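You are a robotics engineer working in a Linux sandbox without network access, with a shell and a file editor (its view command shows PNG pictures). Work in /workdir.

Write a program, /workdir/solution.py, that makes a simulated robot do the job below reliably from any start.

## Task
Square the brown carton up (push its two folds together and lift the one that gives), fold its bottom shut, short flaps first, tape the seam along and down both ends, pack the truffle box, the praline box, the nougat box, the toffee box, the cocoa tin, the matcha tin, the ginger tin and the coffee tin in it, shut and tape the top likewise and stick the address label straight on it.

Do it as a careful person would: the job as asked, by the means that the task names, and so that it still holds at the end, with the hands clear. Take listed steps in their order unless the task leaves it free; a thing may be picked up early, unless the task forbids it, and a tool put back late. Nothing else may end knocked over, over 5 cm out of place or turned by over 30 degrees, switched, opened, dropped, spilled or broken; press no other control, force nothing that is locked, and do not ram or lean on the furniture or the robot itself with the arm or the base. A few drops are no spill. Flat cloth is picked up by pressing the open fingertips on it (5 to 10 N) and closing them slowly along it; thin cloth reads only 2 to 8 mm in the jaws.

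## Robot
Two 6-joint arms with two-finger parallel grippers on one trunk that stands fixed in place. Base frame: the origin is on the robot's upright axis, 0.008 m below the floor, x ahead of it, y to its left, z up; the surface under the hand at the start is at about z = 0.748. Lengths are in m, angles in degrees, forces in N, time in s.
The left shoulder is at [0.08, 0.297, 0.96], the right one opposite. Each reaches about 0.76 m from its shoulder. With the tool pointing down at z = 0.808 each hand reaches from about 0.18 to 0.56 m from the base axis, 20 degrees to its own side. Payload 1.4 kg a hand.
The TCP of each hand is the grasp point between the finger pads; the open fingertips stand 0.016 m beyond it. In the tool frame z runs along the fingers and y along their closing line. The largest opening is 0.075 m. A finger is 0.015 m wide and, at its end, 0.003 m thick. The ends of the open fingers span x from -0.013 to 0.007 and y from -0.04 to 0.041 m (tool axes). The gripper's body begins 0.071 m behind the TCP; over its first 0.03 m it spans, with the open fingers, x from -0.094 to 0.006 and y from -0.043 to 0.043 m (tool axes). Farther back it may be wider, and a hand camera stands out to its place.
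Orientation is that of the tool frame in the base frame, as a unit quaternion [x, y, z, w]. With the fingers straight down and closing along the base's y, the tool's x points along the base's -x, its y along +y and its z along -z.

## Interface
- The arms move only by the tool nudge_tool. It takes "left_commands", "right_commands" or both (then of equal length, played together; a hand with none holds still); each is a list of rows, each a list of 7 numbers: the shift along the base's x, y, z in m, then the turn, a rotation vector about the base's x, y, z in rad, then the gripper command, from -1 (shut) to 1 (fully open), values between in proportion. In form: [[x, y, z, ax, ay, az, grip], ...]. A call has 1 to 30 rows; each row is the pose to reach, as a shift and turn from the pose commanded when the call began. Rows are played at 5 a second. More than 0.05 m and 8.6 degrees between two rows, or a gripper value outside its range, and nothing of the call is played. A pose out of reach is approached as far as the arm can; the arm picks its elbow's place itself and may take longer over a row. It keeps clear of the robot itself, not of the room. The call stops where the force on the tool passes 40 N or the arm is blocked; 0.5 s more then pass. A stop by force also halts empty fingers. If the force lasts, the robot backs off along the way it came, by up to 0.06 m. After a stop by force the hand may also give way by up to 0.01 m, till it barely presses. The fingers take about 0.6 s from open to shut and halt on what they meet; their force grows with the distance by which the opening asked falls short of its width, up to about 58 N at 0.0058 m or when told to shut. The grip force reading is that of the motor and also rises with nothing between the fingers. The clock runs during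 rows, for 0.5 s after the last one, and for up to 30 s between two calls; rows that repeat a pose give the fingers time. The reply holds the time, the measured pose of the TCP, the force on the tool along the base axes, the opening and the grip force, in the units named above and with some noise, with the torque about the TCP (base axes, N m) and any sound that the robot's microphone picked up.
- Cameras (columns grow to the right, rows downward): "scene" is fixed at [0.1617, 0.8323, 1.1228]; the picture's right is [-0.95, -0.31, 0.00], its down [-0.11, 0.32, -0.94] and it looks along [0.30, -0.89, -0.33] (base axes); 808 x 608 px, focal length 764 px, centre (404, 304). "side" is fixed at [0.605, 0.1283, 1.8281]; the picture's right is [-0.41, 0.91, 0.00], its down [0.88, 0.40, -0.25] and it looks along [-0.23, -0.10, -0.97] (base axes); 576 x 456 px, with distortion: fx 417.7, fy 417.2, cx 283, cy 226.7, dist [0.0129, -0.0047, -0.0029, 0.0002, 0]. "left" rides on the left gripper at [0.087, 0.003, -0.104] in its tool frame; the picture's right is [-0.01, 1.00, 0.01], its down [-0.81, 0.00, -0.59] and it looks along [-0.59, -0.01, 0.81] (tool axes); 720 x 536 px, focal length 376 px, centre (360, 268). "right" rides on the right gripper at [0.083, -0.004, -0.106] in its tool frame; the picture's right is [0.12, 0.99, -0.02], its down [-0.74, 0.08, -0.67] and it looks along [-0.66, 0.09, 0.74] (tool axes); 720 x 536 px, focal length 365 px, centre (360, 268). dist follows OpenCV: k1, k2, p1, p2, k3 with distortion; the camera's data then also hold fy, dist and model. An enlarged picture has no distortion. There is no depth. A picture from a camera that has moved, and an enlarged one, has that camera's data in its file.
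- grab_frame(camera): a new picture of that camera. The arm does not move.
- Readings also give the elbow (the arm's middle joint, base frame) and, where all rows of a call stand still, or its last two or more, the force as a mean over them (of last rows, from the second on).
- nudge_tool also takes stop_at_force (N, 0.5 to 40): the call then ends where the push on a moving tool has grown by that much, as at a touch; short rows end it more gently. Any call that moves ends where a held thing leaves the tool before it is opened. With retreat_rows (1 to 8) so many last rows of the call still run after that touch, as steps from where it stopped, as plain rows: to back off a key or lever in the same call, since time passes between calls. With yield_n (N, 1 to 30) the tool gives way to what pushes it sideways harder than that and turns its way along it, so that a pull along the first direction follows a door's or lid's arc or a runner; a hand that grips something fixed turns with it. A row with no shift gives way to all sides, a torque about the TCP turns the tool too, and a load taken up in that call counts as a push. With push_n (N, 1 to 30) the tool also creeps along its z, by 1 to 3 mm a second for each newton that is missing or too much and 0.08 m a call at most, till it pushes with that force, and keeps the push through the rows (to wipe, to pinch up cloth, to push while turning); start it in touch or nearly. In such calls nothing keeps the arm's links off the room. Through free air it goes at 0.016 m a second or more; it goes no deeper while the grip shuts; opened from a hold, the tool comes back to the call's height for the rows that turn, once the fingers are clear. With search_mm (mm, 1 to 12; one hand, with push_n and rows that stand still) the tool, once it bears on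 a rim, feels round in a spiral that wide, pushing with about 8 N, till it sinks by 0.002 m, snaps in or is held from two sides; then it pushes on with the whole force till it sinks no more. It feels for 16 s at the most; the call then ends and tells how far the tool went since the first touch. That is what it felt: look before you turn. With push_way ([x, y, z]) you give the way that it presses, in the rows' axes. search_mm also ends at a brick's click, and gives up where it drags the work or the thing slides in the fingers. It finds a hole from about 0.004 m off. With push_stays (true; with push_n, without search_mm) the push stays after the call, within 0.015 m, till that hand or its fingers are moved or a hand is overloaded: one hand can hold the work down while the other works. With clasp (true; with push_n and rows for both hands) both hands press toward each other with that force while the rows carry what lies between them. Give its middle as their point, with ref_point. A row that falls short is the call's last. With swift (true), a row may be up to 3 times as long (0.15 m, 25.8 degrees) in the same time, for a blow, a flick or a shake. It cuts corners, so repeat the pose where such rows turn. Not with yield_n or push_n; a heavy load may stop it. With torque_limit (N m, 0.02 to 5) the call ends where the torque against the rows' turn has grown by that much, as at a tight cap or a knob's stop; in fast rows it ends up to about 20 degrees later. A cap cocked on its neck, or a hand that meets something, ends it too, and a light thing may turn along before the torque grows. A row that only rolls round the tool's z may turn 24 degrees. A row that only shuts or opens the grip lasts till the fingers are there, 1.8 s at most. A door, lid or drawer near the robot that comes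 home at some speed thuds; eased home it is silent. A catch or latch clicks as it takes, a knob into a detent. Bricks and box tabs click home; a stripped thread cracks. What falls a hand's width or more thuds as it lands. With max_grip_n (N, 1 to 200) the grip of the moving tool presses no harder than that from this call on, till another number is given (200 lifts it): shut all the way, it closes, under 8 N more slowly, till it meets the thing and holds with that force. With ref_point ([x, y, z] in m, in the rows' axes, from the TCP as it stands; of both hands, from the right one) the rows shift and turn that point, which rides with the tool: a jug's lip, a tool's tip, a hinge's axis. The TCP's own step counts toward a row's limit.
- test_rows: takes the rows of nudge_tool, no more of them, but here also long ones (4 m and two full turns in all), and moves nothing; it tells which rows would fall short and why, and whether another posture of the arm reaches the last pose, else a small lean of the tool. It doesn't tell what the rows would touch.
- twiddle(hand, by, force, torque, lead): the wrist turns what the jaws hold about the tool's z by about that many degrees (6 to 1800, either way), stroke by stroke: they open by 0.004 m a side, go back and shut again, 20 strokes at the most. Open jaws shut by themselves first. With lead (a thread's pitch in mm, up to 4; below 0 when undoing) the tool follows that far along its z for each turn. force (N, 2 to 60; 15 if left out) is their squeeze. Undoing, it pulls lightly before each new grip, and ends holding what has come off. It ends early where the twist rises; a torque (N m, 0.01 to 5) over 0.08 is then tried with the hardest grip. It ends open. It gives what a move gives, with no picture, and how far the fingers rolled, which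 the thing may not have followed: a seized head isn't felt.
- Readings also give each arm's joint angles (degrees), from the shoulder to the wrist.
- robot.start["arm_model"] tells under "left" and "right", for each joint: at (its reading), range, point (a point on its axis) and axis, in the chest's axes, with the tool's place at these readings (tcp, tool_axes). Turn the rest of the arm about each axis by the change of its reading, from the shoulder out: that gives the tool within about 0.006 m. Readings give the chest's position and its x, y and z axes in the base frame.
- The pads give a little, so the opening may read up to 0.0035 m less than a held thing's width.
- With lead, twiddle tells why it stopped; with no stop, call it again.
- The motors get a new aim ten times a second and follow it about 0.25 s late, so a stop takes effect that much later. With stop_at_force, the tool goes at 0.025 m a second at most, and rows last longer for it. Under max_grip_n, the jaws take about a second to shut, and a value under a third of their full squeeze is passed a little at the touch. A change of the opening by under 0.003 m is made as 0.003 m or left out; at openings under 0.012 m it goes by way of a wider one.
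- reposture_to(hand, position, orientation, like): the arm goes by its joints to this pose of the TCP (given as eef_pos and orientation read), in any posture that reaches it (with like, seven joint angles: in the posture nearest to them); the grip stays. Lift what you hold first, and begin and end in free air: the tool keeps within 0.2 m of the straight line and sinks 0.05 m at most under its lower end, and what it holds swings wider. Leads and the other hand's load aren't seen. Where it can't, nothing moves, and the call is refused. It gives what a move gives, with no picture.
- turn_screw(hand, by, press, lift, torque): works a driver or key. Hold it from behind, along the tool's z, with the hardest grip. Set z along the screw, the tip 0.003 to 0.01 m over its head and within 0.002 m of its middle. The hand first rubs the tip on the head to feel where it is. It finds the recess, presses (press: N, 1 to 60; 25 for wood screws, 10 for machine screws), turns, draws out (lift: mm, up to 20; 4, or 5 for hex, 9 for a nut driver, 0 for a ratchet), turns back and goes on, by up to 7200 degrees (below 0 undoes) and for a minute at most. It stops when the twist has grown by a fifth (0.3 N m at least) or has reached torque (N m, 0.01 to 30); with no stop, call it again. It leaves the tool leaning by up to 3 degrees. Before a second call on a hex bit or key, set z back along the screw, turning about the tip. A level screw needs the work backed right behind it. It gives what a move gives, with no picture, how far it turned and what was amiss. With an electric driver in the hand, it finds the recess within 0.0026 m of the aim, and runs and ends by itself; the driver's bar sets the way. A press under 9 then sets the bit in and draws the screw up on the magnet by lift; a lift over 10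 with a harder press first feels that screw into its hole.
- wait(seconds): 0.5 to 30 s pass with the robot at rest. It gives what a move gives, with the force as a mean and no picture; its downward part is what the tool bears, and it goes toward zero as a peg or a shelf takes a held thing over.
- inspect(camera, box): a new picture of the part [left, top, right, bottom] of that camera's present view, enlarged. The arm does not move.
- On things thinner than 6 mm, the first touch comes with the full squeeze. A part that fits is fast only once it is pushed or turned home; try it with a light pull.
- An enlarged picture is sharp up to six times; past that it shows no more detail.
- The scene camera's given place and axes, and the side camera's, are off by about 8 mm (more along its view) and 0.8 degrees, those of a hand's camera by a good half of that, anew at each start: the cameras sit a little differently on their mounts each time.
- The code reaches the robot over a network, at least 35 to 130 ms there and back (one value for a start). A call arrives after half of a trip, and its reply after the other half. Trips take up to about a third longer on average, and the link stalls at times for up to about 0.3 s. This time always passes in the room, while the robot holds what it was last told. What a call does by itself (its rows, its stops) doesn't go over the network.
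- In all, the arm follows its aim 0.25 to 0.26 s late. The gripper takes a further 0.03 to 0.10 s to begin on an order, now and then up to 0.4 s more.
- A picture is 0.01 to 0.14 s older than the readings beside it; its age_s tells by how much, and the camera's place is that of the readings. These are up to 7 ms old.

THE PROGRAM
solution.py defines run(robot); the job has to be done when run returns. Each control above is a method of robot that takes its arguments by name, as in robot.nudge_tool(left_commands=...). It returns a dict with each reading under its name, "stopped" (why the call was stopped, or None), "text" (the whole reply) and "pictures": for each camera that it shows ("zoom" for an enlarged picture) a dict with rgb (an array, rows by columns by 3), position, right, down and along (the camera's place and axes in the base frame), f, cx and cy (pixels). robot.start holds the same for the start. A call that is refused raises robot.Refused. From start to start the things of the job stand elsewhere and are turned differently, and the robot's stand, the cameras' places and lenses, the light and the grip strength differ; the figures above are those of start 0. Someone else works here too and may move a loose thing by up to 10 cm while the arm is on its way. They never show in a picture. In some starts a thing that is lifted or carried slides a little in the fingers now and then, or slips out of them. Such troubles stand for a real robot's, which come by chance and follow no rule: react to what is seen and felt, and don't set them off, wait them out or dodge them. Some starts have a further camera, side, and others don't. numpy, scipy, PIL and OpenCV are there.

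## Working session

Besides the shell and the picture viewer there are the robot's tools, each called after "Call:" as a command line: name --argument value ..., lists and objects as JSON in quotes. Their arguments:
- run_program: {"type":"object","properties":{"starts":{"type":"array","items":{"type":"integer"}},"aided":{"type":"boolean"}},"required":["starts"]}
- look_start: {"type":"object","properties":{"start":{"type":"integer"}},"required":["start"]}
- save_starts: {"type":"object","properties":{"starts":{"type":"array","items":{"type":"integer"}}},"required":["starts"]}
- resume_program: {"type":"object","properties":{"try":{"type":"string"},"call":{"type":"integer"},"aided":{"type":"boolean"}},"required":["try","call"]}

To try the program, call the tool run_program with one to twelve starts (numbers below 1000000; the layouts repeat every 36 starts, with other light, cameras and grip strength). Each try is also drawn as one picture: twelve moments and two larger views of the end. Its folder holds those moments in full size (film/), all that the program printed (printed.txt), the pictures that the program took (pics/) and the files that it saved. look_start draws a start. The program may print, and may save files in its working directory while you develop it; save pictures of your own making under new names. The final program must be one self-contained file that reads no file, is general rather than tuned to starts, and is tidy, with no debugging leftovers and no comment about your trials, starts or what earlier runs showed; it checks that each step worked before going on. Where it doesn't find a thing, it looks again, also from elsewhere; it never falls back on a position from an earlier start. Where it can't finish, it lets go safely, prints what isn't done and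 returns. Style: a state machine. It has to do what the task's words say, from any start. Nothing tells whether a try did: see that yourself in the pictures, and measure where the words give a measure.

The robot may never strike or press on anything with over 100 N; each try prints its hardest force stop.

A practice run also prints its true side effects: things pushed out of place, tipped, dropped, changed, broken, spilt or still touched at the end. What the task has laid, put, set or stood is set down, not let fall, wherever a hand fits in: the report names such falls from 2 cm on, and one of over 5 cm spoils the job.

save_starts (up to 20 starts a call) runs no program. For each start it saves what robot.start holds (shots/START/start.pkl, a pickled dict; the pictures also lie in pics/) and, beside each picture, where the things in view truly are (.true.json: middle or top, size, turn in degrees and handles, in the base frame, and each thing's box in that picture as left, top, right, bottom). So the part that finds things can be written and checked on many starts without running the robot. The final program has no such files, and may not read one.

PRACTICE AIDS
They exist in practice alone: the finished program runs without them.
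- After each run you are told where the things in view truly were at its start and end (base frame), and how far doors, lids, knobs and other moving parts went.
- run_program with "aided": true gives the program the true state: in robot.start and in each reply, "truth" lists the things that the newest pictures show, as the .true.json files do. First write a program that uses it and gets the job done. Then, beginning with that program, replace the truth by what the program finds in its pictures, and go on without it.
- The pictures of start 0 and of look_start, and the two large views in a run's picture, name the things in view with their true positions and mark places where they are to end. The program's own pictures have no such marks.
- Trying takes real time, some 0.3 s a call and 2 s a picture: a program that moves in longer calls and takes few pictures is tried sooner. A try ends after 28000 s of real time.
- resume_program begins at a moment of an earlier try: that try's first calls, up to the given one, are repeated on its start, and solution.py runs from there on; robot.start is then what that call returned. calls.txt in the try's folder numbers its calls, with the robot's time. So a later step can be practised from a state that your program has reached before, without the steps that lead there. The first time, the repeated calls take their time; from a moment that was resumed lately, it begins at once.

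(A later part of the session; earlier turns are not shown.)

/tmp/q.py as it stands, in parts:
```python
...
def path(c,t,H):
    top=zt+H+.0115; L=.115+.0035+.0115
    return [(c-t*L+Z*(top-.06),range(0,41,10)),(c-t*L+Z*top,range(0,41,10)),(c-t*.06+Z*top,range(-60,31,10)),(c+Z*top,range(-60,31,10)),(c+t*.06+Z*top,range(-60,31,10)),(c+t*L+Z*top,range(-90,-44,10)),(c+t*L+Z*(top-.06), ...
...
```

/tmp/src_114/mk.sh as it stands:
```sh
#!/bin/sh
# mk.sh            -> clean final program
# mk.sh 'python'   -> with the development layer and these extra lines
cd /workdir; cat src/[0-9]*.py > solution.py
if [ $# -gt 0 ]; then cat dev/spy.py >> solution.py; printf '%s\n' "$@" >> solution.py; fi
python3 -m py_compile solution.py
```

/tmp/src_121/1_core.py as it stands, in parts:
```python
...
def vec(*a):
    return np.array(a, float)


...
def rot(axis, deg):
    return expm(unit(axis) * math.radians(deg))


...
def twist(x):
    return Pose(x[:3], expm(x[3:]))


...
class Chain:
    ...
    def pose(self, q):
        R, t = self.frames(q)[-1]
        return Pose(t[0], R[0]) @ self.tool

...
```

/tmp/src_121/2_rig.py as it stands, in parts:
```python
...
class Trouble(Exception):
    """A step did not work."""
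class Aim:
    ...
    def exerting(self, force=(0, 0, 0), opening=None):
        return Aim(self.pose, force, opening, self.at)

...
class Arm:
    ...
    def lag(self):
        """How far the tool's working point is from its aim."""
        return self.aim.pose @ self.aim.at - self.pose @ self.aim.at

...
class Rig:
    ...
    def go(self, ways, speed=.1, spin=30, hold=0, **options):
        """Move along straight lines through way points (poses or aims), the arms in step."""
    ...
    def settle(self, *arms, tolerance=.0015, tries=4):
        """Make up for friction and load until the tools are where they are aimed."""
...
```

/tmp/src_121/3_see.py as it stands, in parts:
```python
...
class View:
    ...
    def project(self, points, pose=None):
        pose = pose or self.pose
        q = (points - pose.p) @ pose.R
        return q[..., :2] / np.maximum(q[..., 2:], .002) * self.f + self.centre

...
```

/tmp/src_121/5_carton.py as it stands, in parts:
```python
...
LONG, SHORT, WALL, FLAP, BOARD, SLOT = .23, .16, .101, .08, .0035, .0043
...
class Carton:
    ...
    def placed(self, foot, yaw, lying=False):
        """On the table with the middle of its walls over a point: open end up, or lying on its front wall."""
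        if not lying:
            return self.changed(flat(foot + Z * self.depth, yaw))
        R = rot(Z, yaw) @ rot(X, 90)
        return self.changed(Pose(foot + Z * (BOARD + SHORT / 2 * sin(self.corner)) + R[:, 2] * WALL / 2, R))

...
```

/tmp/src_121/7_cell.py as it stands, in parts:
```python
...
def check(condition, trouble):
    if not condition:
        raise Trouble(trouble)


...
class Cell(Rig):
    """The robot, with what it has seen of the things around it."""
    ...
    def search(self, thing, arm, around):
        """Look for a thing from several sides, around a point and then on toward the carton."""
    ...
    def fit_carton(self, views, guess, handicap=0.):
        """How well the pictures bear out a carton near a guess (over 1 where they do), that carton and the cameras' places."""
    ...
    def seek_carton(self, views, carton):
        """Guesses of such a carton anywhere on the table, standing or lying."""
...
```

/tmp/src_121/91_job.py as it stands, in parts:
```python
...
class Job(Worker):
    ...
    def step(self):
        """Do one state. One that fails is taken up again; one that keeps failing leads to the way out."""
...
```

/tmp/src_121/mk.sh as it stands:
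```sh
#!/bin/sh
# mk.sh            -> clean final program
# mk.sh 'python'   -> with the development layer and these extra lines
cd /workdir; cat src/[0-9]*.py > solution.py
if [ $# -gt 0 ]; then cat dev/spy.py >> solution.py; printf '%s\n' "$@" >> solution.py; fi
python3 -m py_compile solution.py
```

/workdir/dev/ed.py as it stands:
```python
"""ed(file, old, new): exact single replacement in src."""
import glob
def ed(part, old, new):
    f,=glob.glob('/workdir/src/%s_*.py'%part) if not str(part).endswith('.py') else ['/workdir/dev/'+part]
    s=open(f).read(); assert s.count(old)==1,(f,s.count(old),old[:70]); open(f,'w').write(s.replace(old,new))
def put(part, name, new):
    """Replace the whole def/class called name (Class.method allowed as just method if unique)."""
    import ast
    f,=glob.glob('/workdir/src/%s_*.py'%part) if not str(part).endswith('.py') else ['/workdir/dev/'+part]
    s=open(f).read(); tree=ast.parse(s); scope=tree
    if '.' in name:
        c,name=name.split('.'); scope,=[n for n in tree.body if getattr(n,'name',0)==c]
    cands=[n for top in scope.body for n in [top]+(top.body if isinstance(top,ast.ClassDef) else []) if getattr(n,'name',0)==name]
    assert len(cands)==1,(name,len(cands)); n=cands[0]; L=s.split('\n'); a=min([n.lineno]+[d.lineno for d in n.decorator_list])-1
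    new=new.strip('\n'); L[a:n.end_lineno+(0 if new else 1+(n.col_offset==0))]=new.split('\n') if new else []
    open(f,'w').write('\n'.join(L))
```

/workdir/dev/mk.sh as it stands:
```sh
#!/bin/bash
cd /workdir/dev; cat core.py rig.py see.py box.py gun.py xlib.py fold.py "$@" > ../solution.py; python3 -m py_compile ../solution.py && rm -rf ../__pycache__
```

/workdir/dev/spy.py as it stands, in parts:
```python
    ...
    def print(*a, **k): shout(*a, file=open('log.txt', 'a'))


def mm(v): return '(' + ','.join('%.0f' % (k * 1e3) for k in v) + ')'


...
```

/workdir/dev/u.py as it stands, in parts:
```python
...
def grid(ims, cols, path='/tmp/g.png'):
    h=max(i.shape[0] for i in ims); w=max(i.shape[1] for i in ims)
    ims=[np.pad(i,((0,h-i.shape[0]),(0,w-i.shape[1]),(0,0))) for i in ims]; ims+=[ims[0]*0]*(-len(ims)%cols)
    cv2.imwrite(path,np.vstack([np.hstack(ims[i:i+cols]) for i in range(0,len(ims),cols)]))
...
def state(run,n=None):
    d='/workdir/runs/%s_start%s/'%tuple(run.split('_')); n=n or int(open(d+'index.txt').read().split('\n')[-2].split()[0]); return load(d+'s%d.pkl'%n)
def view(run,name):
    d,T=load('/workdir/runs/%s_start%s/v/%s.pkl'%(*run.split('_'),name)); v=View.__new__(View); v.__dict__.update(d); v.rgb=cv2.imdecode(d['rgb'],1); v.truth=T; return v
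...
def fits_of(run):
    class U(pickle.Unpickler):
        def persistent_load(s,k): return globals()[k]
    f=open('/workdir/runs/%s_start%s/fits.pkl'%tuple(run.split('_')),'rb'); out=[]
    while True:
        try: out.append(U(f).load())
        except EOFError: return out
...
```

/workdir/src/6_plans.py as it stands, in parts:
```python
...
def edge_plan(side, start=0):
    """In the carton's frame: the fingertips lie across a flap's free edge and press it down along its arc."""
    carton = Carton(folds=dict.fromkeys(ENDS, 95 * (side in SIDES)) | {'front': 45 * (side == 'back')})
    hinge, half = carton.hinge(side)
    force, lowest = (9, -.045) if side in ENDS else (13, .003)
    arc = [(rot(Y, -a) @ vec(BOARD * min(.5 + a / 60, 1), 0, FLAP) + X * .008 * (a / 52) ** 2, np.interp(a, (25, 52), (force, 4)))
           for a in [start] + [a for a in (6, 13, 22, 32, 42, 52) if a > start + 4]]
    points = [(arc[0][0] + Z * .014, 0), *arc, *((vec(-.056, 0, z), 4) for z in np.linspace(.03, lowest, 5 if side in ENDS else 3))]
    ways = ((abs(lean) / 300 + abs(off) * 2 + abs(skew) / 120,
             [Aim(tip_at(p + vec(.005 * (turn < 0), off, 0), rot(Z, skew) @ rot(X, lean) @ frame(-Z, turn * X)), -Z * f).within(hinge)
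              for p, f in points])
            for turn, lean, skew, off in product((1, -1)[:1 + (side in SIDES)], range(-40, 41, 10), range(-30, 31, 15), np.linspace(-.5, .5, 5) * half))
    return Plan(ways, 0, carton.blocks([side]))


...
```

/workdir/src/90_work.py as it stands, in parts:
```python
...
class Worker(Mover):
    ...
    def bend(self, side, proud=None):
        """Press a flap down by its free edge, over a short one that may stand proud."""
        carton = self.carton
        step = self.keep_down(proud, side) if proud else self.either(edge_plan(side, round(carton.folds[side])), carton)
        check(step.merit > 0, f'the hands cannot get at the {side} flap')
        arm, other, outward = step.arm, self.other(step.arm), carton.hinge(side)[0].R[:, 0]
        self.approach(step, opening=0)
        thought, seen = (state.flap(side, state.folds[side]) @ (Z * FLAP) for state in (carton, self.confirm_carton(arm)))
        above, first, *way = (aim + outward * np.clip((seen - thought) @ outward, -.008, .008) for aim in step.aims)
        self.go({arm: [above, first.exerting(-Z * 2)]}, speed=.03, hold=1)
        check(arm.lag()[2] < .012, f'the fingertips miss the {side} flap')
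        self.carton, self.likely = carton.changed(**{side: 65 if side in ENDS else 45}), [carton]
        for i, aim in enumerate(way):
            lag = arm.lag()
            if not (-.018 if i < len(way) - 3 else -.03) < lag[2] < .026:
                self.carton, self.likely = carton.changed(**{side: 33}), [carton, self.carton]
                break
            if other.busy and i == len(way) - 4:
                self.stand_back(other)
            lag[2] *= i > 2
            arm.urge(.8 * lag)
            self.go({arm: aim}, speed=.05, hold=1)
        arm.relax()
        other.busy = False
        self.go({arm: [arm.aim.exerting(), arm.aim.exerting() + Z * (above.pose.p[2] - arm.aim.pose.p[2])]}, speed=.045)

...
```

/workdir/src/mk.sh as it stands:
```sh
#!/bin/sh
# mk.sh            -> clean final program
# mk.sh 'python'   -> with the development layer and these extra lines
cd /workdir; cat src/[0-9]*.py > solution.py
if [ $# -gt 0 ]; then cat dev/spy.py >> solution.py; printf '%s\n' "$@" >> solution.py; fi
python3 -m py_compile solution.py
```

View /tmp/g.png

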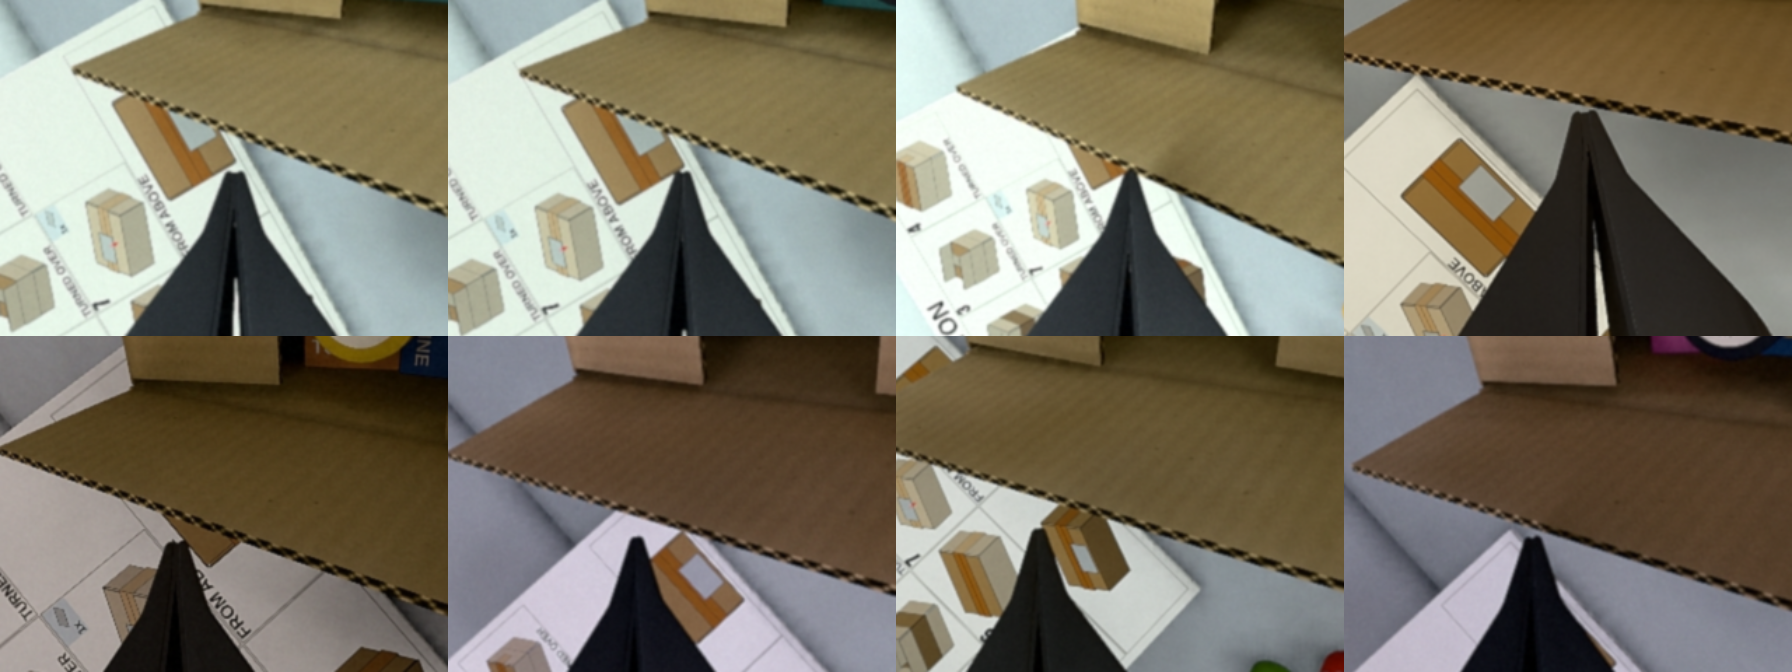

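```bash
cd /workdir; sed -n 1,110p src/7_cell.py; grep -n "class Arm" -A75 src/2_rig.py
```

```text
# ---------------------------------------------------------------- knowing where things are

TABLE_ABOUT = .745


def check(condition, trouble):
    if not condition:
        raise Trouble(trouble)


def spread(Q, first, count):
    """So many postures that differ most from each other, in a short order."""
    chosen = [first]
    for _ in range(count):
        chosen.append(Q[np.min([np.linalg.norm((Q - q) * (1, 1, 1, 1, 1.3, .6), axis=1) for q in chosen], 0).argmax()])
    order = [chosen.pop(0)]
    while chosen:
        order.append(chosen.pop(int(np.argmin([np.abs(q - order[-1]).max() for q in chosen]))))
    return order[1:]


def raised(arm, yaw, lean=0, out=.27, z=1.):
    """A pose well above the table, at a bearing from the arm's base."""
    return Pose(vec(*arm.chain.base[:2], z) + heading(yaw) * out, rot(Z, yaw) @ rot(Y, -lean) @ DOWN)


class Cell(Rig):
    """The robot, with what it has seen of the things around it."""

    def __init__(self, robot):
        super().__init__(robot, robot.start['arm_model'])
        self.goods, self.gun, self.feeder, self.card = all_goods(), Gun('tape gun'), Feeder('label feeder'), Card('card')
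        self.table, self.carton, self.likely, self.unknown = None, None, [], []
        self.views, self.scene_error, self.doubts = [], Pose(), 0
        self.mounts = {arm: View(robot.start['pictures'][arm.name], [], arm).mount for arm in self.arms}

    def loose(self):
        """The things that stand on the table and may be put elsewhere."""
        things = [good for good in self.goods if not good.packed] + [self.gun]
        return [thing for thing in things if thing.pose and thing not in (self.left.held, self.right.held)]

    def fixed(self):
        return [block for thing in (self.table, self.feeder, self.card) if thing.pose for block in thing.blocks()]

    def blocks(self, *without):
        things = [thing for thing in self.loose() + [self.carton] if thing not in without]
        return self.fixed() + self.unknown + [block for thing in things for block in thing.blocks()]

    def look(self, arm=None):
        """A new picture from a hand's camera, or from the scene camera."""
        camera = arm.name if arm else 'scene'
        view = View(self.call('grab_frame', camera=camera)['pictures'][camera], self.arms, arm)
        if not arm:
            view.pose = view.given @ self.scene_error
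        return view

    def screens(self):
        """What may hide the small things."""
        return self.carton.solids() + (self.card.solids(self.card.pose) if self.card.pose else [])

    def peer(self, arm=None):
        """A new picture for finding small things."""
        view = self.look(arm)
        view.hide_behind(self.screens())
        return view

    def viewpoints(self, arm, target, distances, blocks, steep=.5):
        """Postures in which the hand's camera sees a point over its fingers."""
        mount = self.mounts[arm]
        sight = mount.R @ unit(vec(0, -.25, 1))
        R = ATTITUDES[(ATTITUDES @ sight)[:, 2] < -steep]
        P = np.vstack([target - R @ (mount.p + sight * distance) for distance in distances])
        Q, margin = arm.chain.solve_all(P, np.tile(R, (len(distances), 1, 1)))
        Q = Q[margin > 10]
        Q = Q[self.space(arm, blocks, Arm.FULL, bool(self.other(arm).held)).gaps(Q) > .018] if len(Q) else Q
        check(len(Q), f'the {arm.name} hand finds no place to look from')
        return Q

    def aim_camera(self, arm, target, cost):
        """Bring a hand to the posture of least cost from which it sees a point."""
        self.move(arm, arm.chain.pose(min(self.viewpoints(arm, target, (.22, .3), self.blocks()), key=cost)), Arm.FULL)

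    def overview(self):
        """Pictures of the whole table."""
        views, low = [], [Block(Pose((.6, 0, TABLE_ABOUT)), (.45, .9, .11))]
        for how in [(yaw, 0, .3, 1.) for yaw in (35, 0, -35)] + [(yaw, 15, .32, 1.08) for yaw in (-30, -5, 25)]:
            self.travel({arm: raised(arm, *how) for arm in self.arms}, low, Arm.FULL)
            views += [self.look(arm) for arm in self.arms]
        return views + [self.look()], low

    def calibrate(self):
        """Find the flat carton, look at it from many postures and work out the errors of arms and cameras from that."""
        views, low = self.overview()
        brown, sheet = votes(views, BROWN, TABLE_ABOUT), oblong(-1, 1, -1, 1) * (LONG + SHORT, WALL + 2 * FLAP) / 2
        place, yaw, score = seek([(brown, filled(sheet * .95), 1), (brown, border(sheet * 1.12), -.5)], range(-150, -29, 3))
        check(score > .5, 'the flat carton is not in sight')
        low += [Block(Pose((place[0] + .37, 0, .9)), (.2, .6, .17)), Block(Pose((.5, place[1] * .7, 1)), (.5, .015, .5))]
        tours = [spread(self.viewpoints(arm, place + vec(0, arm.side * .06, TABLE_ABOUT), (.26, .31, .36), low, .55), arm.q, 8)
                 for arm in self.arms]
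        for postures in zip(*tours):
            self.travel({arm: arm.chain.pose(q) for arm, q in zip(self.arms, postures)}, low[:2])
            views += [self.look(arm) for arm in self.arms]

        def cameras(x):
            errors = dict(zip(self.arms, x[4:34].reshape(2, -1)))
            return [v.arm.camera(v.read_q, v.mount, errors[v.arm]) if v.arm else v.given @ twist(x[34:]) for v in views]

        flat_carton, doubt = Carton(corner=2), np.r_[np.radians([1, .7, .7, 2, 2, 3]), np.repeat([.007, .004, .007], 3)]
31:class Arm:
32-    FULL = .075
33-    MOST = np.radians([5, 5, 5, 14, 14, 8])
34-
35-    def __init__(self, name, model, reading):
36-        self.name, self.model, self.chest = name, model, Pose(reading['chest position'])
37-        self.chain = self.nominal = Chain(model, self.chest)
38-        self.side, self.errors = np.sign(self.chain.base[1]), np.zeros(15)
39-        self.held, self.grip, self.busy, self.adrift = None, None, False, False
40-        self.read(reading)
41-        self.opening = self.width
42-        self.restart()
43-
44-    def calibrate(self, errors):
45-        """Take these errors into account: six joint offsets, the base's shift, the camera's shift and turn."""
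46-        q = self.solve(self.aim.pose)[0] + errors[:6] - self.errors[:6]
47-        self.errors, self.chain = errors, Chain(self.model, self.chest + errors[6:9])
48-        self.aim = Aim(self.chain.pose(q), self.aim.force, None, self.aim.at)
49-
50-    def camera(self, read_q, mount, errors=None):
51-        """Where the hand's camera truly is at these joint readings."""
52-        errors = self.errors if errors is None else errors
53-        return self.nominal.pose(read_q + errors[:6]) @ mount @ twist(errors[9:]) + errors[6:9]
54-
55-    def read(self, reading):
56-        key = self.name + '_'
57-        self.read_pose = Pose(reading[key + 'eef_pos'], Rotation.from_quat(reading[key + 'orientation']).as_matrix())
58-        self.read_q = self.nominal.solve(self.read_pose)[0]
59-        self.force = np.array(reading.get(key + 'mean force', reading[key + 'ft_force']))
60-        self.width, self.squeeze = reading[key + 'gripper_width'], reading[key + 'gripper_force']
61-
62-    def restart(self):
63-        """After a stop the arm is told to stay where it is."""
64-        self.command, self.aim = self.read_pose, Aim(self.pose)
65-        self.relax()
66-
67-    def relax(self):
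68-        self.bias, self.shift = np.zeros(6), np.zeros(3)
69-
70-    @property
71-    def q(self):
72-        return self.read_q + self.errors[:6]
73-
74-    @property
75-    def pose(self):
76-        return self.chain.pose(self.q)
77-
78-    def solve(self, pose):
79-        return self.chain.solve(pose)
80-
81-    def reach(self, pose):
82-        return self.solve(pose)[1]
83-
84-    def hand(self, opening=None):
85-        balls = hand_balls(self.width if opening is None else opening)
86-        return np.vstack([balls, self.held.balls(self.grip.inv())]) if self.held else balls
87-
88-    def balls(self, Q=None, hand=None):
89-        """The room that the other arm has to leave to this one."""
90-        centres, radii = self.chain.balls(self.q if Q is None else Q, self.hand() if hand is None else hand)
91-        index = np.arange(len(radii)) - len(self.chain.link)
92-        return centres, radii + np.select([index < 0, index < len(hand_balls(0))], (.03, .02))
93-
94-    def row(self, aim):
95-        """The command that brings the soft arm, with its offsets, to an aim."""
96-        q = self.solve(aim.pose + self.shift)[0]
97-        forces = [(aim.force, aim.pose @ aim.at)]
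98-        if self.held:
99-            forces.append((Z * self.held.WEIGHT, aim.pose @ self.grip.inv() @ self.held.BALANCE))
100-        strain = self.chain.strain(q, forces)
101-        return self.nominal.pose(np.clip(q + strain + self.bias - self.errors[:6], *(self.chain.limits + (.02, -.02)).T))
102-
103-    def lag(self):
104-        """How far the tool's working point is from its aim."""
105-        return self.aim.pose @ self.aim.at - self.pose @ self.aim.at
106-
```

```bash
cd /workdir; sed -n 110,128p src/7_cell.py; grep -n "class View" -A45 src/3_see.py; grep -n "^class Fit" -A62 src/3_see.py; dev/q <<'E'
from u import *
ims=[]
for run,n in (('121_384',805),('121_385',868),('121_386',858),('121_389',274),('121_375',312),('121_391',799),('121_393',848),('121_370',927),('121_387',825),('121_379',914),('121_378',953),('121_395',849)):
    job=state(run); v=view(run,'%dl'%(n-3)); im=v.rgb[:,:,::-1].copy(); a=job.left
    P=np.array([(.007,0,.016),(.007,0,0),(.004,0,.016)])
    out=[]
    for M in (v.mount, v.mount@twist(a.errors[9:])):
        v.pose=M; out.append(v.project(P))
    c=out[1][0]; o=(c-(40,40)).astype(int)
    im=cv2.resize(im[o[1]:o[1]+90,o[0]:o[0]+80],None,fx=3.5,fy=3.5,interpolation=cv2.INTER_CUBIC)
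    for uv,col in zip(out,((0,0,255),(0,255,0))):
        for p in uv[:1]: cv2.circle(im,tuple(((p-o+.5)*3.5).astype(int).tolist()),3,col,-1)
    cv2.putText(im,run,(3,14),0,.5,(0,255,255),1)
    print(run,np.round(a.errors[9:12]*1e3,1),np.round(np.degrees(a.errors[12:]),2))
    ims.append(im)
grid(ims,6)
E
```

```text
        flat_carton, doubt = Carton(corner=2), np.r_[np.radians([1, .7, .7, 2, 2, 3]), np.repeat([.007, .004, .007], 3)]
        fit = Fit(lambda x: flat_carton.placed(x[:3], x[3], True).solids(), np.r_[place[:2], TABLE_ABOUT, yaw, np.zeros(36)],
                  np.r_[.03, .03, .015, 5, doubt, doubt, .006, .006, [.012] * 4], views, (45, 30, 18, 10, 6, 4, 3), 16, cameras)
        check(fit.share > .5, 'the pictures of the flat carton do not agree')
        for arm, errors in zip(self.arms, fit.x[4:34].reshape(2, -1)):
            arm.calibrate(errors)
        for view, pose in zip(views, cameras(fit.x)):
            view.pose = pose
        self.scene_error, self.carton = twist(fit.x[34:]), flat_carton.placed(fit.x[:3], fit.x[3], True)
        self.table = Table(views, fit.x[2])
        return views

    def in_sight(self, views, height):
        """The cells of the table over which two pictures show this height."""
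        points = CELLS + Z * (self.table.z + height)
        return (self.table.inside(CELLS) > -.03) & (sum(view.shows(points, view.project(points)) for view in views) > min(len(views) - 1, 1))

    def find(self, thing, views, allowed=True):
        """Seek a thing on the table. A good is sought where nothing else stands."""
37:class View:
38-    """A picture, balanced on the grey table, and its camera (x right, y down, z along)."""
39-    COARSE = 6
40-
41-    def __init__(self, data, arms, arm=None):
42-        rgb, self.f, self.centre = np.asarray(data['rgb'], np.uint8), data['f'], vec(data['cx'], data['cy']) - .5
43-        if data.get('dist') is not None:
44-            K, plain = (np.array([[self.f, 0, self.centre[0]], [0, fy, self.centre[1]], [0, 0, 1]]) for fy in (data['fy'], self.f))
45-            rgb = cv2.undistort(rgb, K, np.array(data['dist']), None, plain)
46-        self.rgb, self.size = cv2.GaussianBlur(rgb, (0, 0), .7), vec(*rgb.shape[1::-1])
47-        self.given = self.pose = Pose(data['position'], frame(data['along'], vec(*data['right'])))
48-        self.arm, self.doubt = arm, np.repeat([.0015, .004], 3)
49-        if arm:
50-            self.read_q, self.mount = arm.read_q, arm.read_pose.inv() @ self.given
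51-            self.pose = arm.camera(self.read_q, self.mount)
52-        self.gain, self.covered = self.balance(), self.cover(arms)
53-
54-    def balance(self):
55-        few = self.rgb[::self.COARSE, ::self.COARSE].reshape(-1, 3).astype(np.float32)
56-        few = few[(few.max(1) < 250) & (few.max(1) > .5 * np.percentile(few.max(1), 85))]
57-        tints, grey, white = chroma(few), np.zeros(2), 170
58-        for width in (.25, .12, .06, .04):
59-            near = np.linalg.norm(tints - grey, axis=1) < width
60-            if near.sum() > 150:
61-                grey, white = np.median(tints[near], 0), np.median(few[near, 1])
62-        return (np.exp([-grey[0], 0, -grey[1]]) / white).astype(np.float32)
63-
64-    def lattice(self):
65-        return np.stack(np.meshgrid(*(np.arange(0, n, self.COARSE) for n in self.size)), -1)
66-
67-    def cover(self, arms):
68-        """A coarse picture of how far along each ray an arm is met."""
69-        rays = self.rays(self.lattice()).astype(np.float32)
70-        rays /= np.linalg.norm(rays, axis=2, keepdims=True)
71-        covered = np.full(rays.shape[:2], 9, np.float32)
72-        for arm in arms:
73-            centres, radii = arm.chain.balls(arm.q, arm.hand())
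74-            for centre, radius in zip(centres[0] - self.pose.p, radii + (.002 if arm is self.arm else .006)):
75-                far = norm(centre)
76-                if centre @ self.pose.R[:, 2] > .04 and far > radius:
77-                    np.minimum(covered, far, covered, where=rays @ centre.astype(np.float32) > math.sqrt(far ** 2 - radius ** 2))
78-        return covered
79-
80-    def hide_behind(self, solids):
81-        """Count what lies behind these solids as covered, too."""
82-        rays = self.rays(self.lattice())
257:class Fit:
258-    """Adjusts a shape's numbers, and each camera within its doubt, until the shape's edges lie on the pictures'."""
259-
260-    def __init__(self, shape, guess, doubt, views, reaches=(28, 18, 12, 8, 5, 4, 3), step=9, cameras=None):
261-        n, cameras = len(guess), cameras or (lambda x: [view.pose for view in views])
262-        start, doubt = np.r_[guess, np.zeros(6 * len(views))], np.concatenate([doubt] + [v.doubt for v in views])
263-        x = start.copy()
264-        for reach in reaches:
265-            solids, poses = shape(x[:n]), cameras(x[:n])
266-            corners = np.vstack([s.corners for s in solids])
267-            varied = [(np.vstack([s.corners for s in shape(y)]), cameras(y)) for y in x[:n] + np.diag(doubt[:n]) * .01]
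268-            J, miss, trust, self.found = [np.zeros((0, len(x)))], [[]], [[]], []
269-            for k, view in enumerate(views):
270-                own = slice(n + 6 * k, n + 6 * k + 6)
271-                slip = twist(x[own])
272-                marks = Marks(solids, view, poses[k] @ slip, step)
273-                if not len(marks.pixels):
274-                    continue
275-                offset, plain = marks.offsets(reach)
276-                points, rows = marks.points(corners), np.zeros((len(offset), len(x)))
277-                shifted = [view.project(marks.points(c), p[k] @ slip) for c, p in varied]
278-                shifted += [view.project(points, poses[k] @ twist(y)) for y in x[own] + np.diag(view.doubt) * .01]
279-                rows[:, np.r_[:n, own]] = (((np.array(shifted) - marks.pixels) * marks.normals).sum(2) * 100).T
280-                J, miss, trust = J + [rows], miss + [offset], trust + [plain]
281-                self.found.append((marks, offset, plain))
282-            J, miss, trust = np.vstack(J), np.concatenate(miss), np.concatenate(trust)
283-            change = np.zeros(len(x))
284-            for width in reach * np.array([1, .6, .4, .3, .25, .25]):
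285-                weighed = J.T * (trust / (1 + ((miss - J @ change) / width) ** 2) ** 2 / (1 + width) ** 2 / 3)
286-                change = np.linalg.solve(weighed @ J + np.eye(len(x)), weighed @ miss + (start - x) / doubt)
287-            x += change * doubt
288-        agree = trust * (np.abs(miss - J @ change) < 1.5)
289-        self.x, self.count, self.share = x[:n], float(agree.sum()), float(agree.sum() / max(len(agree), 1))
290-        self.solids = shape(self.x)
291-        self.cameras = {view: pose @ twist(slip) for view, pose, slip in zip(views, cameras(self.x), x[n:].reshape(-1, 6))}
292-
293-    def overlap(self, colour):
294-        """1 if the shape has this colour all over and nothing right beside it has, else less by the share that differs."""
295-        wrong, area = 0, 0
296-        for view, pose in self.cameras.items():
297-            pixels = view.lattice()[::2, ::2]
298-            rays = view.rays(pixels, pose)
299-            far = np.min([solid.met(pose.p, rays) for solid in self.solids], 0) * np.linalg.norm(rays, axis=2)
300-            seen, inside, alike = view.covered[::2, ::2] > np.minimum(far, 2), np.isfinite(far), colour.likeness(view.colours(pixels))
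301-            beside = (cv2.dilate(inside.astype(np.uint8), np.ones((7, 7))) > 0) & ~inside
302-            wrong, area = wrong + (seen & (inside & (alike < -.5) | beside & (alike > .6))).sum(), area + (seen & inside).sum()
303-        return (area - wrong) / (area + 5)
121_384 [ 1.   0.  -2.6] [-0.01  0.19  0.08]
121_385 [-3.2  4.5 -0.1] [-0.03 -0.01  0.14]
121_386 [ 1.7 -0.4  3.5] [-0.02  0.16  0.05]
121_389 [ 1.9 -0.9 -3.2] [-0.28 -0.22 -0.17]
121_375 [ 0.9 -0.4 -0.3] [ 0.07 -0.08 -0.1 ]
121_391 [-5.3  0.8 -1.9] [-0.2  -0.37 -0.11]
121_393 [-3.6  0.4 -4.1] [-0.01 -0.15 -0.03]
121_370 [-4.2  2.9 -0.1] [-0.29  0.07  0.13]
121_387 [2.3 4.9 2.3] [-0.15  0.22  0.08]
121_379 [-0.9 -2.1  2.3] [ 0.   -0.09  0.01]
121_378 [ 2.4 -4.1 -5.7] [0.02 0.13 0.04]
121_395 [-1.2  1.9 -0.4] [-0.27 -0.11 -0.01]
```

View /tmp/g.png

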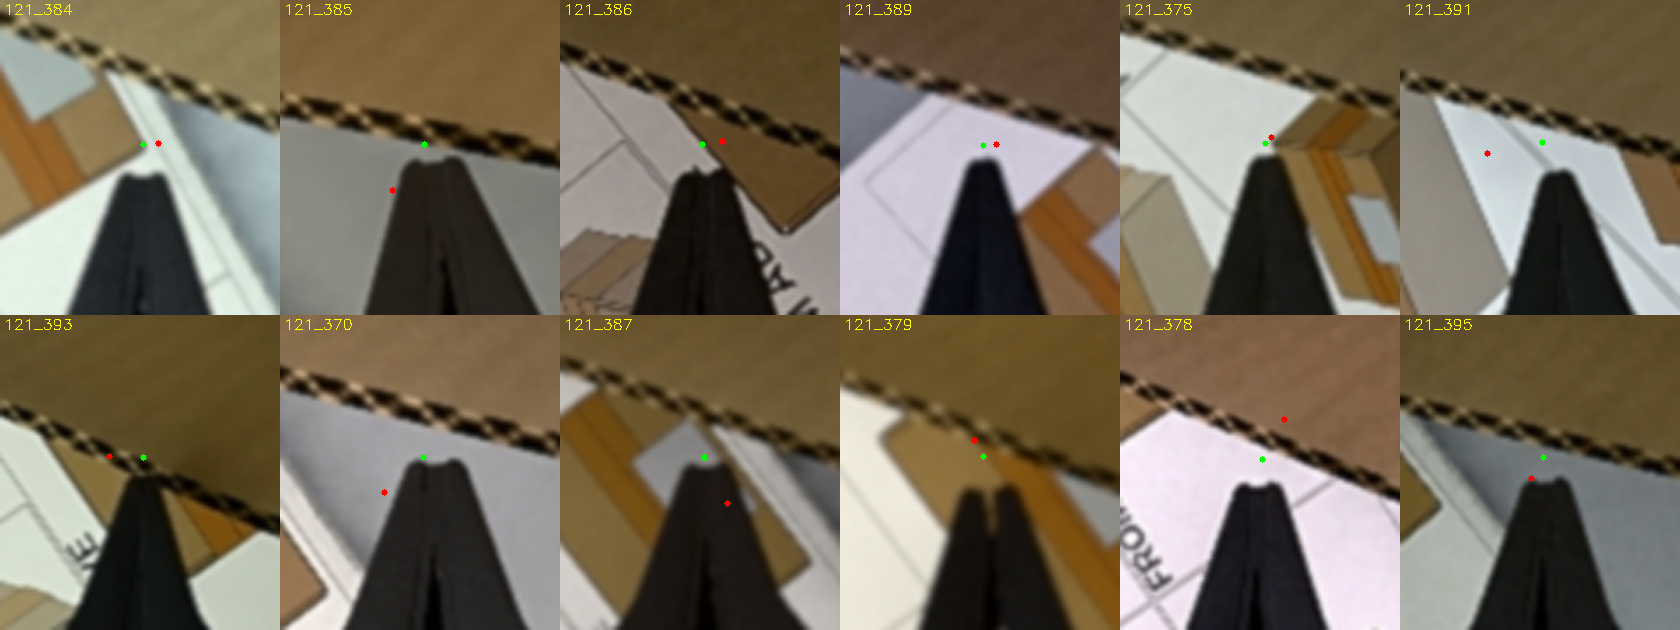

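```bash
cd /workdir; grep -m3 "bend" runs/121_start379/trace.txt | cut -c1-250; dev/q <<'E'
from u import *
import re
E=[]
for pat in ('114_*','116_*','121_*'):
  for f in sorted(glob.glob('/workdir/runs/%s/trace.txt'%pat)):
    L=[l for l in open(f) if '.bend ' in l]; last=0
    for i,l in enumerate(L):
        n=int(l.split()[0][1:])
        if n>last+3:
            e=re.search(r'err \((\S+?),(\S+?),(\S+?)\)',l) or re.search(r' e \((\S+?),(\S+?),(\S+?)\)',l)
            k=sum(1 for m in L[i:i+16] if int(m.split()[0][1:])<n+16)
            if e: E.append((int(e[3]),k,f.split('/')[-2],n,l.split()[3]))
        last=n
print(Counter((e[0]) for e in E if e[1]>4))
print([e for e in E if e[1]<=4 or e[0]<-6])
E
```

```text
#173 295s bend.travel r(512,-202,274) e(-1,-1,2) F(-2,-2,-1) w0 | T(417,-129,132) y-46 t90 c94 f0/-0/-3/1
#174 296s bend.settle r(514,-201,272) e(0,0,-0) F(-1,-0,-1) w0 | T(417,-129,132) y-46 t90 c94 f0/-0/-3/1
#178 298s fold.bend r(512,-200,256) e(-1,0,-2) F(2,1,3) w0 | T(415,-131,132) y-43 t90 c91 f-1/-0/-3/1?
Counter()
[]
```

```bash
cd /workdir; dev/q <<'E'
from u import *
import re
E=[]
for pat in ('114_*','116_*','121_*'):
  for f in sorted(glob.glob('/workdir/runs/%s/trace.txt'%pat)):
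    L=[l for l in open(f) if '.bend ' in l]; last=0
    for i,l in enumerate(L):
        n=int(l.split()[0][1:])
        if n>last+3:
            e=re.search(r' e\((\S+?),(\S+?),(\S+?)\)',l)
            k=sum(1 for m in L[i:i+16] if int(m.split()[0][1:])<n+16)
            if e: E.append((int(e[3]),k,f.split('/')[-2],n,l.split()[3]))
        last=n
print(sorted(Counter((e[0]) for e in E if e[1]>4).items()))
for e in E:
    if e[1]<=4 or e[0]<-6: print(e)
E
grep -n "def strain" -A12 src/1_core.py
```

```text
[(-8, 1), (-7, 2), (-5, 2), (-4, 6), (-3, 17), (-2, 21), (-1, 27), (0, 44), (1, 36), (2, 27), (3, 16), (4, 5), (5, 1), (6, 1)]
(-15, 1, '114_start24', 232, 'l(318,-155,246)')
(-5, 3, '116_start28', 751, 'r(405,-48,174)')
(-8, 12, '116_start33', 180, 'r(521,-203,249)')
(-7, 12, '116_start33', 200, 'r(384,-55,251)')
(-11, 3, '116_start35', 300, 'l(385,-139,237)')
(-10, 3, '116_start35', 328, 'l(372,-140,238)')
(-5, 3, '121_start378', 312, 'l(372,-139,243)')
(-9, 3, '121_start379', 279, 'l(347,-129,238)')
(-4, 3, '121_start379', 366, 'l(335,-121,250)')
(-13, 2, '121_start384', 805, 'l(528,-65,171)')
(-13, 2, '121_start384', 818, 'l(529,-66,170)')
(-13, 2, '121_start384', 831, 'l(528,-67,170)')
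(-13, 1, '121_start384', 844, 'l(529,-65,171)')
(-7, 12, '121_start386', 763, 'r(579,-180,174)')
209:    def strain(self, q, forces):
210-        """How far the soft joints give while the arm exerts (force, point) pairs."""
211-        _, points, axes = self.joints(q)
212-        return sum(np.sum(axes * np.cross(at - points, force), 1) for force, at in forces) / STIFFNESS
213-
214-
215-# ---------------------------------------------------------------- room and paths
216-
217-class Block:
218-    """An obstacle: a box with a pose and half sizes."""
219-
220-    def __init__(self, pose, half):
221-        self.pose, self.half = pose, np.array(half, float)
```

```bash
cd /workdir; dev/q <<'E'
from ed import *
ed(6,"""    arc = [(rot(Y, -a) @ vec(BOARD * min(.5 + a / 60, 1), 0, FLAP) + X * .008 * (a / 52) ** 2, np.interp(a, (25, 52), (force, 4)))
           for a in [start] + [a for a in (6, 13, 22, 32, 42, 52) if a > start + 4]]""",
"""    arc = [(rot(Y, -a) @ vec(BOARD * min(.5 + a / 60, 1), 0, FLAP) + X * .008 * ((a - start) / (52 - start)) ** 2,
            np.interp(a, (25, 52), (force, 4))) for a in [start] + [a for a in (6, 13, 22, 32, 42, 52) if a > start + 4]]""")
ed(6,"vec(.005 * (turn < 0), off, 0)","vec(.0035 * (turn < 0), off, 0)")
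ed(90,"""        above, first, *way = (aim + outward * np.clip((seen - thought) @ outward, -.008, .008) for aim in step.aims)
        self.go({arm: [above, first.exerting(-Z * 2)]}, speed=.03, hold=1)
        check(arm.lag()[2] < .012, f'the fingertips miss the {side} flap')
""","""        for beside, deepest in ((0, .0085), (-.004, .01), (.004, .012)):
            above, first, *way = (aim + outward * (np.clip((seen - thought) @ outward, -.008, .008) + beside) for aim in step.aims)
            self.go({arm: [above, first.exerting(-Z * 2)]}, speed=.03, hold=1)
            if arm.lag()[2] < deepest:
                break
            self.go({arm: above + Z * .005}, speed=.03, hold=1)
        else:
            raise Trouble(f'the fingertips miss the {side} flap')
""")
E
grep -n "def go" -A22 src/2_rig.py; grep -n "def settle" -A22 src/2_rig.py; grep -n "def urge" -A8 src/2_rig.py; sed -n 93,103p dev/u.py
```

```text
188:    def go(self, ways, speed=.1, spin=30, hold=0, **options):
189-        """Move along straight lines through way points (poses or aims), the arms in step."""
190-        ways = {arm: [w if isinstance(w, Aim) else Aim(w) for w in (way if isinstance(way, list) else [way])]
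191-                for arm, way in ways.items()}
192-        rows, last = {arm: [] for arm in ways}, {arm: arm.aim for arm in ways}
193-        for i in range(max(map(len, ways.values()))):
194-            aims = {arm: way[min(i, len(way) - 1)] for arm, way in ways.items()}
195-            seconds = max(max(norm(a.pose @ a.at - last[arm].pose @ a.at) / speed, angle(a.pose.R, last[arm].pose.R) / spin,
196-                              norm(a.force - last[arm].force) / 15) for arm, a in aims.items())
197-            n = max(1, math.ceil(seconds * 5 - .2))
198-            for arm, aim in aims.items():
199-                rows[arm] += [last[arm].toward(aim, (j + 1) / n) for j in range(n)]
200-            last = aims
201-        return self.play({arm: row + row[-1:] * hold for arm, row in rows.items()}, **options)
202-
203-    def jaws(self, arm, opening, hold=2, **options):
204-        aim = arm.aim
205-        return self.play({arm: [Aim(aim.pose, aim.force, opening, aim.at)] * (1 + hold)}, **options)
206-
207-    def nip(self, arm, bent):
208-        """Close the jaws by degrees on a sheet that lies aslant between them, and go along as they bend it."""
209-        closing = ((0, .028), (0, .02), (0, .016), (.2, .016), (.4, .012), (.6, .012), (.75, .008), (.9, .004), *[(1, 0)] * 4)
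210-        self.play({arm: [arm.aim.toward(bent, share).exerting(opening=opening) for share, opening in closing]}, max_grip_n=200)
212:    def settle(self, *arms, tolerance=.0015, tries=4):
213-        """Make up for friction and load until the tools are where they are aimed."""
214-        for attempt in range(tries):
215-            late = [arm for arm in arms if norm(arm.lag()) > tolerance + attempt * .0008]
216-            if not late:
217-                return
218-            for arm in late:
219-                arm.correct()
220-            self.play({arm: [arm.aim] * 2 for arm in late})
221-
222-    def back_off(self, shifts, speed=.08):
223-        """Take the force off and shift the hands, toward their bases as far as their reach needs."""
224-        ways = {}
225-        for arm, shift in shifts.items():
226-            inward = unit((arm.chain.base - arm.aim.pose.p) * (1, 1, 0))
227-            aims = [arm.aim.exerting() + (shift + inward * d) for d in (0, .01, -.01, .02, -.02, .035, .05)]
228-            ways[arm] = [arm.aim.exerting(), max(aims, key=lambda aim: min(arm.reach(aim.pose), 2))]
229-        return self.go(ways, speed)
230-
231-    def space(self, arm, blocks, opening=None, other=True):
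232-        return Space(arm.chain, arm.hand(opening), blocks, self.other(arm).balls() if other else None)
233-
234-    def travel(self, goals, blocks, opening=None, margin=.02, shunned=()):
112:    def urge(self, shift):
113-        """Shift the commands from now on, without changing the aims."""
114-        self.shift = (self.shift + shift) / max(norm(self.shift + shift) / .04, 1)
115-
116-
117-class Rig:
118-    """Both arms and the cameras."""
119-
120-    def __init__(self, robot, model):
def fits_of(run):
    class U(pickle.Unpickler):
        def persistent_load(s,k): return globals()[k]
    f=open('/workdir/runs/%s_start%s/fits.pkl'%tuple(run.split('_')),'rb'); out=[]
    while True:
        try: out.append(U(f).load())
        except EOFError: return out
def cfit(views,guess,z):
    def carton(x): return guess.changed(None, x[4], **dict(zip(guess.folds, x[5:]))).placed(x[:3], x[3], guess.lying)
    fit = Fit(lambda x: carton(x).solids(), [*guess.middle[:2], z, guess.pose.yaw, guess.corner, *guess.folds.values()],[.02, .02, .002, 8, .01 if guess.closed else 12, 6, 6, 6, 6], views, (36, 24, 16, 10, 6, 4, 3))
    return fit
```

```bash
cd /workdir; dev/q <<'E'
from ed import *
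ed(90,"""            self.go({arm: [above, first.exerting(-Z * 2)]}, speed=.03, hold=1)
            if arm.lag()[2] < deepest:
                break
            self.go({arm: above + Z * .005}, speed=.03, hold=1)
""","""            self.go({arm: above}, speed=.03, hold=1)
            self.settle(arm, tries=2)
            self.go({arm: first.exerting(-Z * 2)}, speed=.03, hold=1)
            if arm.lag()[2] < deepest:
                break
""")
E
src/mk.sh; dev/q <<'E'
from u import *
job=state('121_379',283) if os.path.exists('/workdir/runs/121_start379/s283.pkl') else None
print([l for l in open('/workdir/runs/121_start379/index.txt') if 260<int(l.split()[0])<340])
job=state('121_379',294); job.truth={}
F=fits_of('121_379')
for names in (('284l','285r','286s'),('288l','289r','290s'),('292l','293r','294s')):
    V=[view('121_379',k) for k in names]; V[-1].doubt=V[-1].doubt*3
    for v in V: v.name='x'
    c=job.carton
    print(names, mm(c.foot), c.pose.yaw, c.folds)
    for g in job.seek_carton(V,c)[:5]+[c.placed(c.foot,c.pose.yaw+d) for d in (-50,-25,25,50)]:
        q,k,_=Cell.fit_carton(job,V,g)
        print('  ',mm(g.foot),'%.0f'%g.pose.yaw,g.lying,'-> %.2f'%q,mm(k.foot),'%.0f %.0f'%(k.pose.yaw,k.corner))
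grid([cv2.resize(v.rgb[:,:,::-1],(540,405)) for v in V],3)
E
```

```text
['269 421.60 0.3563 0.1141\n', '294 469.70 0.3970 0.0891\n', '297 481.30 0.3984 0.1065\n', '309 501.70 0.3978 0.0875\n', '312 513.40 0.3988 0.1045\n', '324 533.00 0.3964 0.0854\n', '327 544.60 0.3973 0.1037\n']
('284l', '285r', '286s') (422,-138,745) -44.848257779308824 {'right': np.float64(93.5129462807658), 'left': np.float64(93.0), 'front': 33, 'back': np.float64(0.37972943234385415)}
   (435,-80,746) 0 False -> 0.81 (444,-97,746) 11 89
   (390,-60,746) -114 False -> 0.59 (395,-52,746) -112 57
   (385,-115,746) -102 False -> 0.75 (392,-126,746) -103 88
   (445,-95,746) -42 False -> 0.79 (442,-95,746) -47 89
   (435,-90,746) -30 False -> 0.78 (437,-100,746) -44 89
   (422,-138,745) -95 False -> 1.26 (417,-139,746) -80 89
   (422,-138,745) -70 False -> 1.26 (417,-139,746) -80 89
   (422,-138,745) -20 False -> 0.81 (420,-136,746) -16 94
   (422,-138,745) 5 False -> 0.78 (419,-133,746) -0 85
('288l', '289r', '290s') (422,-138,745) -44.848257779308824 {'right': np.float64(93.5129462807658), 'left': np.float64(93.0), 'front': 33, 'back': np.float64(0.37972943234385415)}
   (430,-95,746) 6 False -> 0.81 (444,-98,746) 11 89
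   (390,-60,746) -114 False -> 0.65 (389,-63,746) -108 62
   (395,-60,746) -102 False -> 0.64 (400,-62,746) -107 81
   (440,-105,746) -42 False -> 0.87 (443,-111,746) -52 92
   (430,-105,746) -30 False -> 0.80 (429,-118,746) -42 92
   (422,-138,745) -95 False -> 1.23 (417,-140,746) -80 89
   (422,-138,745) -70 False -> 1.23 (417,-140,746) -80 89
   (422,-138,745) -20 False -> 0.82 (415,-138,746) -18 97
   (422,-138,745) 5 False -> 0.75 (410,-167,746) 1 80
('292l', '293r', '294s') (422,-138,745) -44.848257779308824 {'right': np.float64(93.5129462807658), 'left': np.float64(93.0), 'front': 33, 'back': np.float64(0.37972943234385415)}
   (445,-175,746) 6 False -> 0.84 (413,-175,746) 9 77
   (395,-55,746) -114 False -> 0.65 (390,-50,746) -112 58
   (395,-60,746) -102 False -> 0.67 (402,-56,746) -106 81
   (435,-110,746) -42 False -> 0.91 (446,-109,746) -52 92
   (425,-130,746) -24 False -> 0.82 (421,-139,746) -30 78
   (422,-138,745) -95 False -> 1.25 (416,-137,746) -80 89
   (422,-138,745) -70 False -> 1.25 (416,-137,746) -80 89
   (422,-138,745) -20 False -> 0.87 (416,-137,746) -18 96
   (422,-138,745) 5 False -> 0.86 (408,-154,746) -4 84
```

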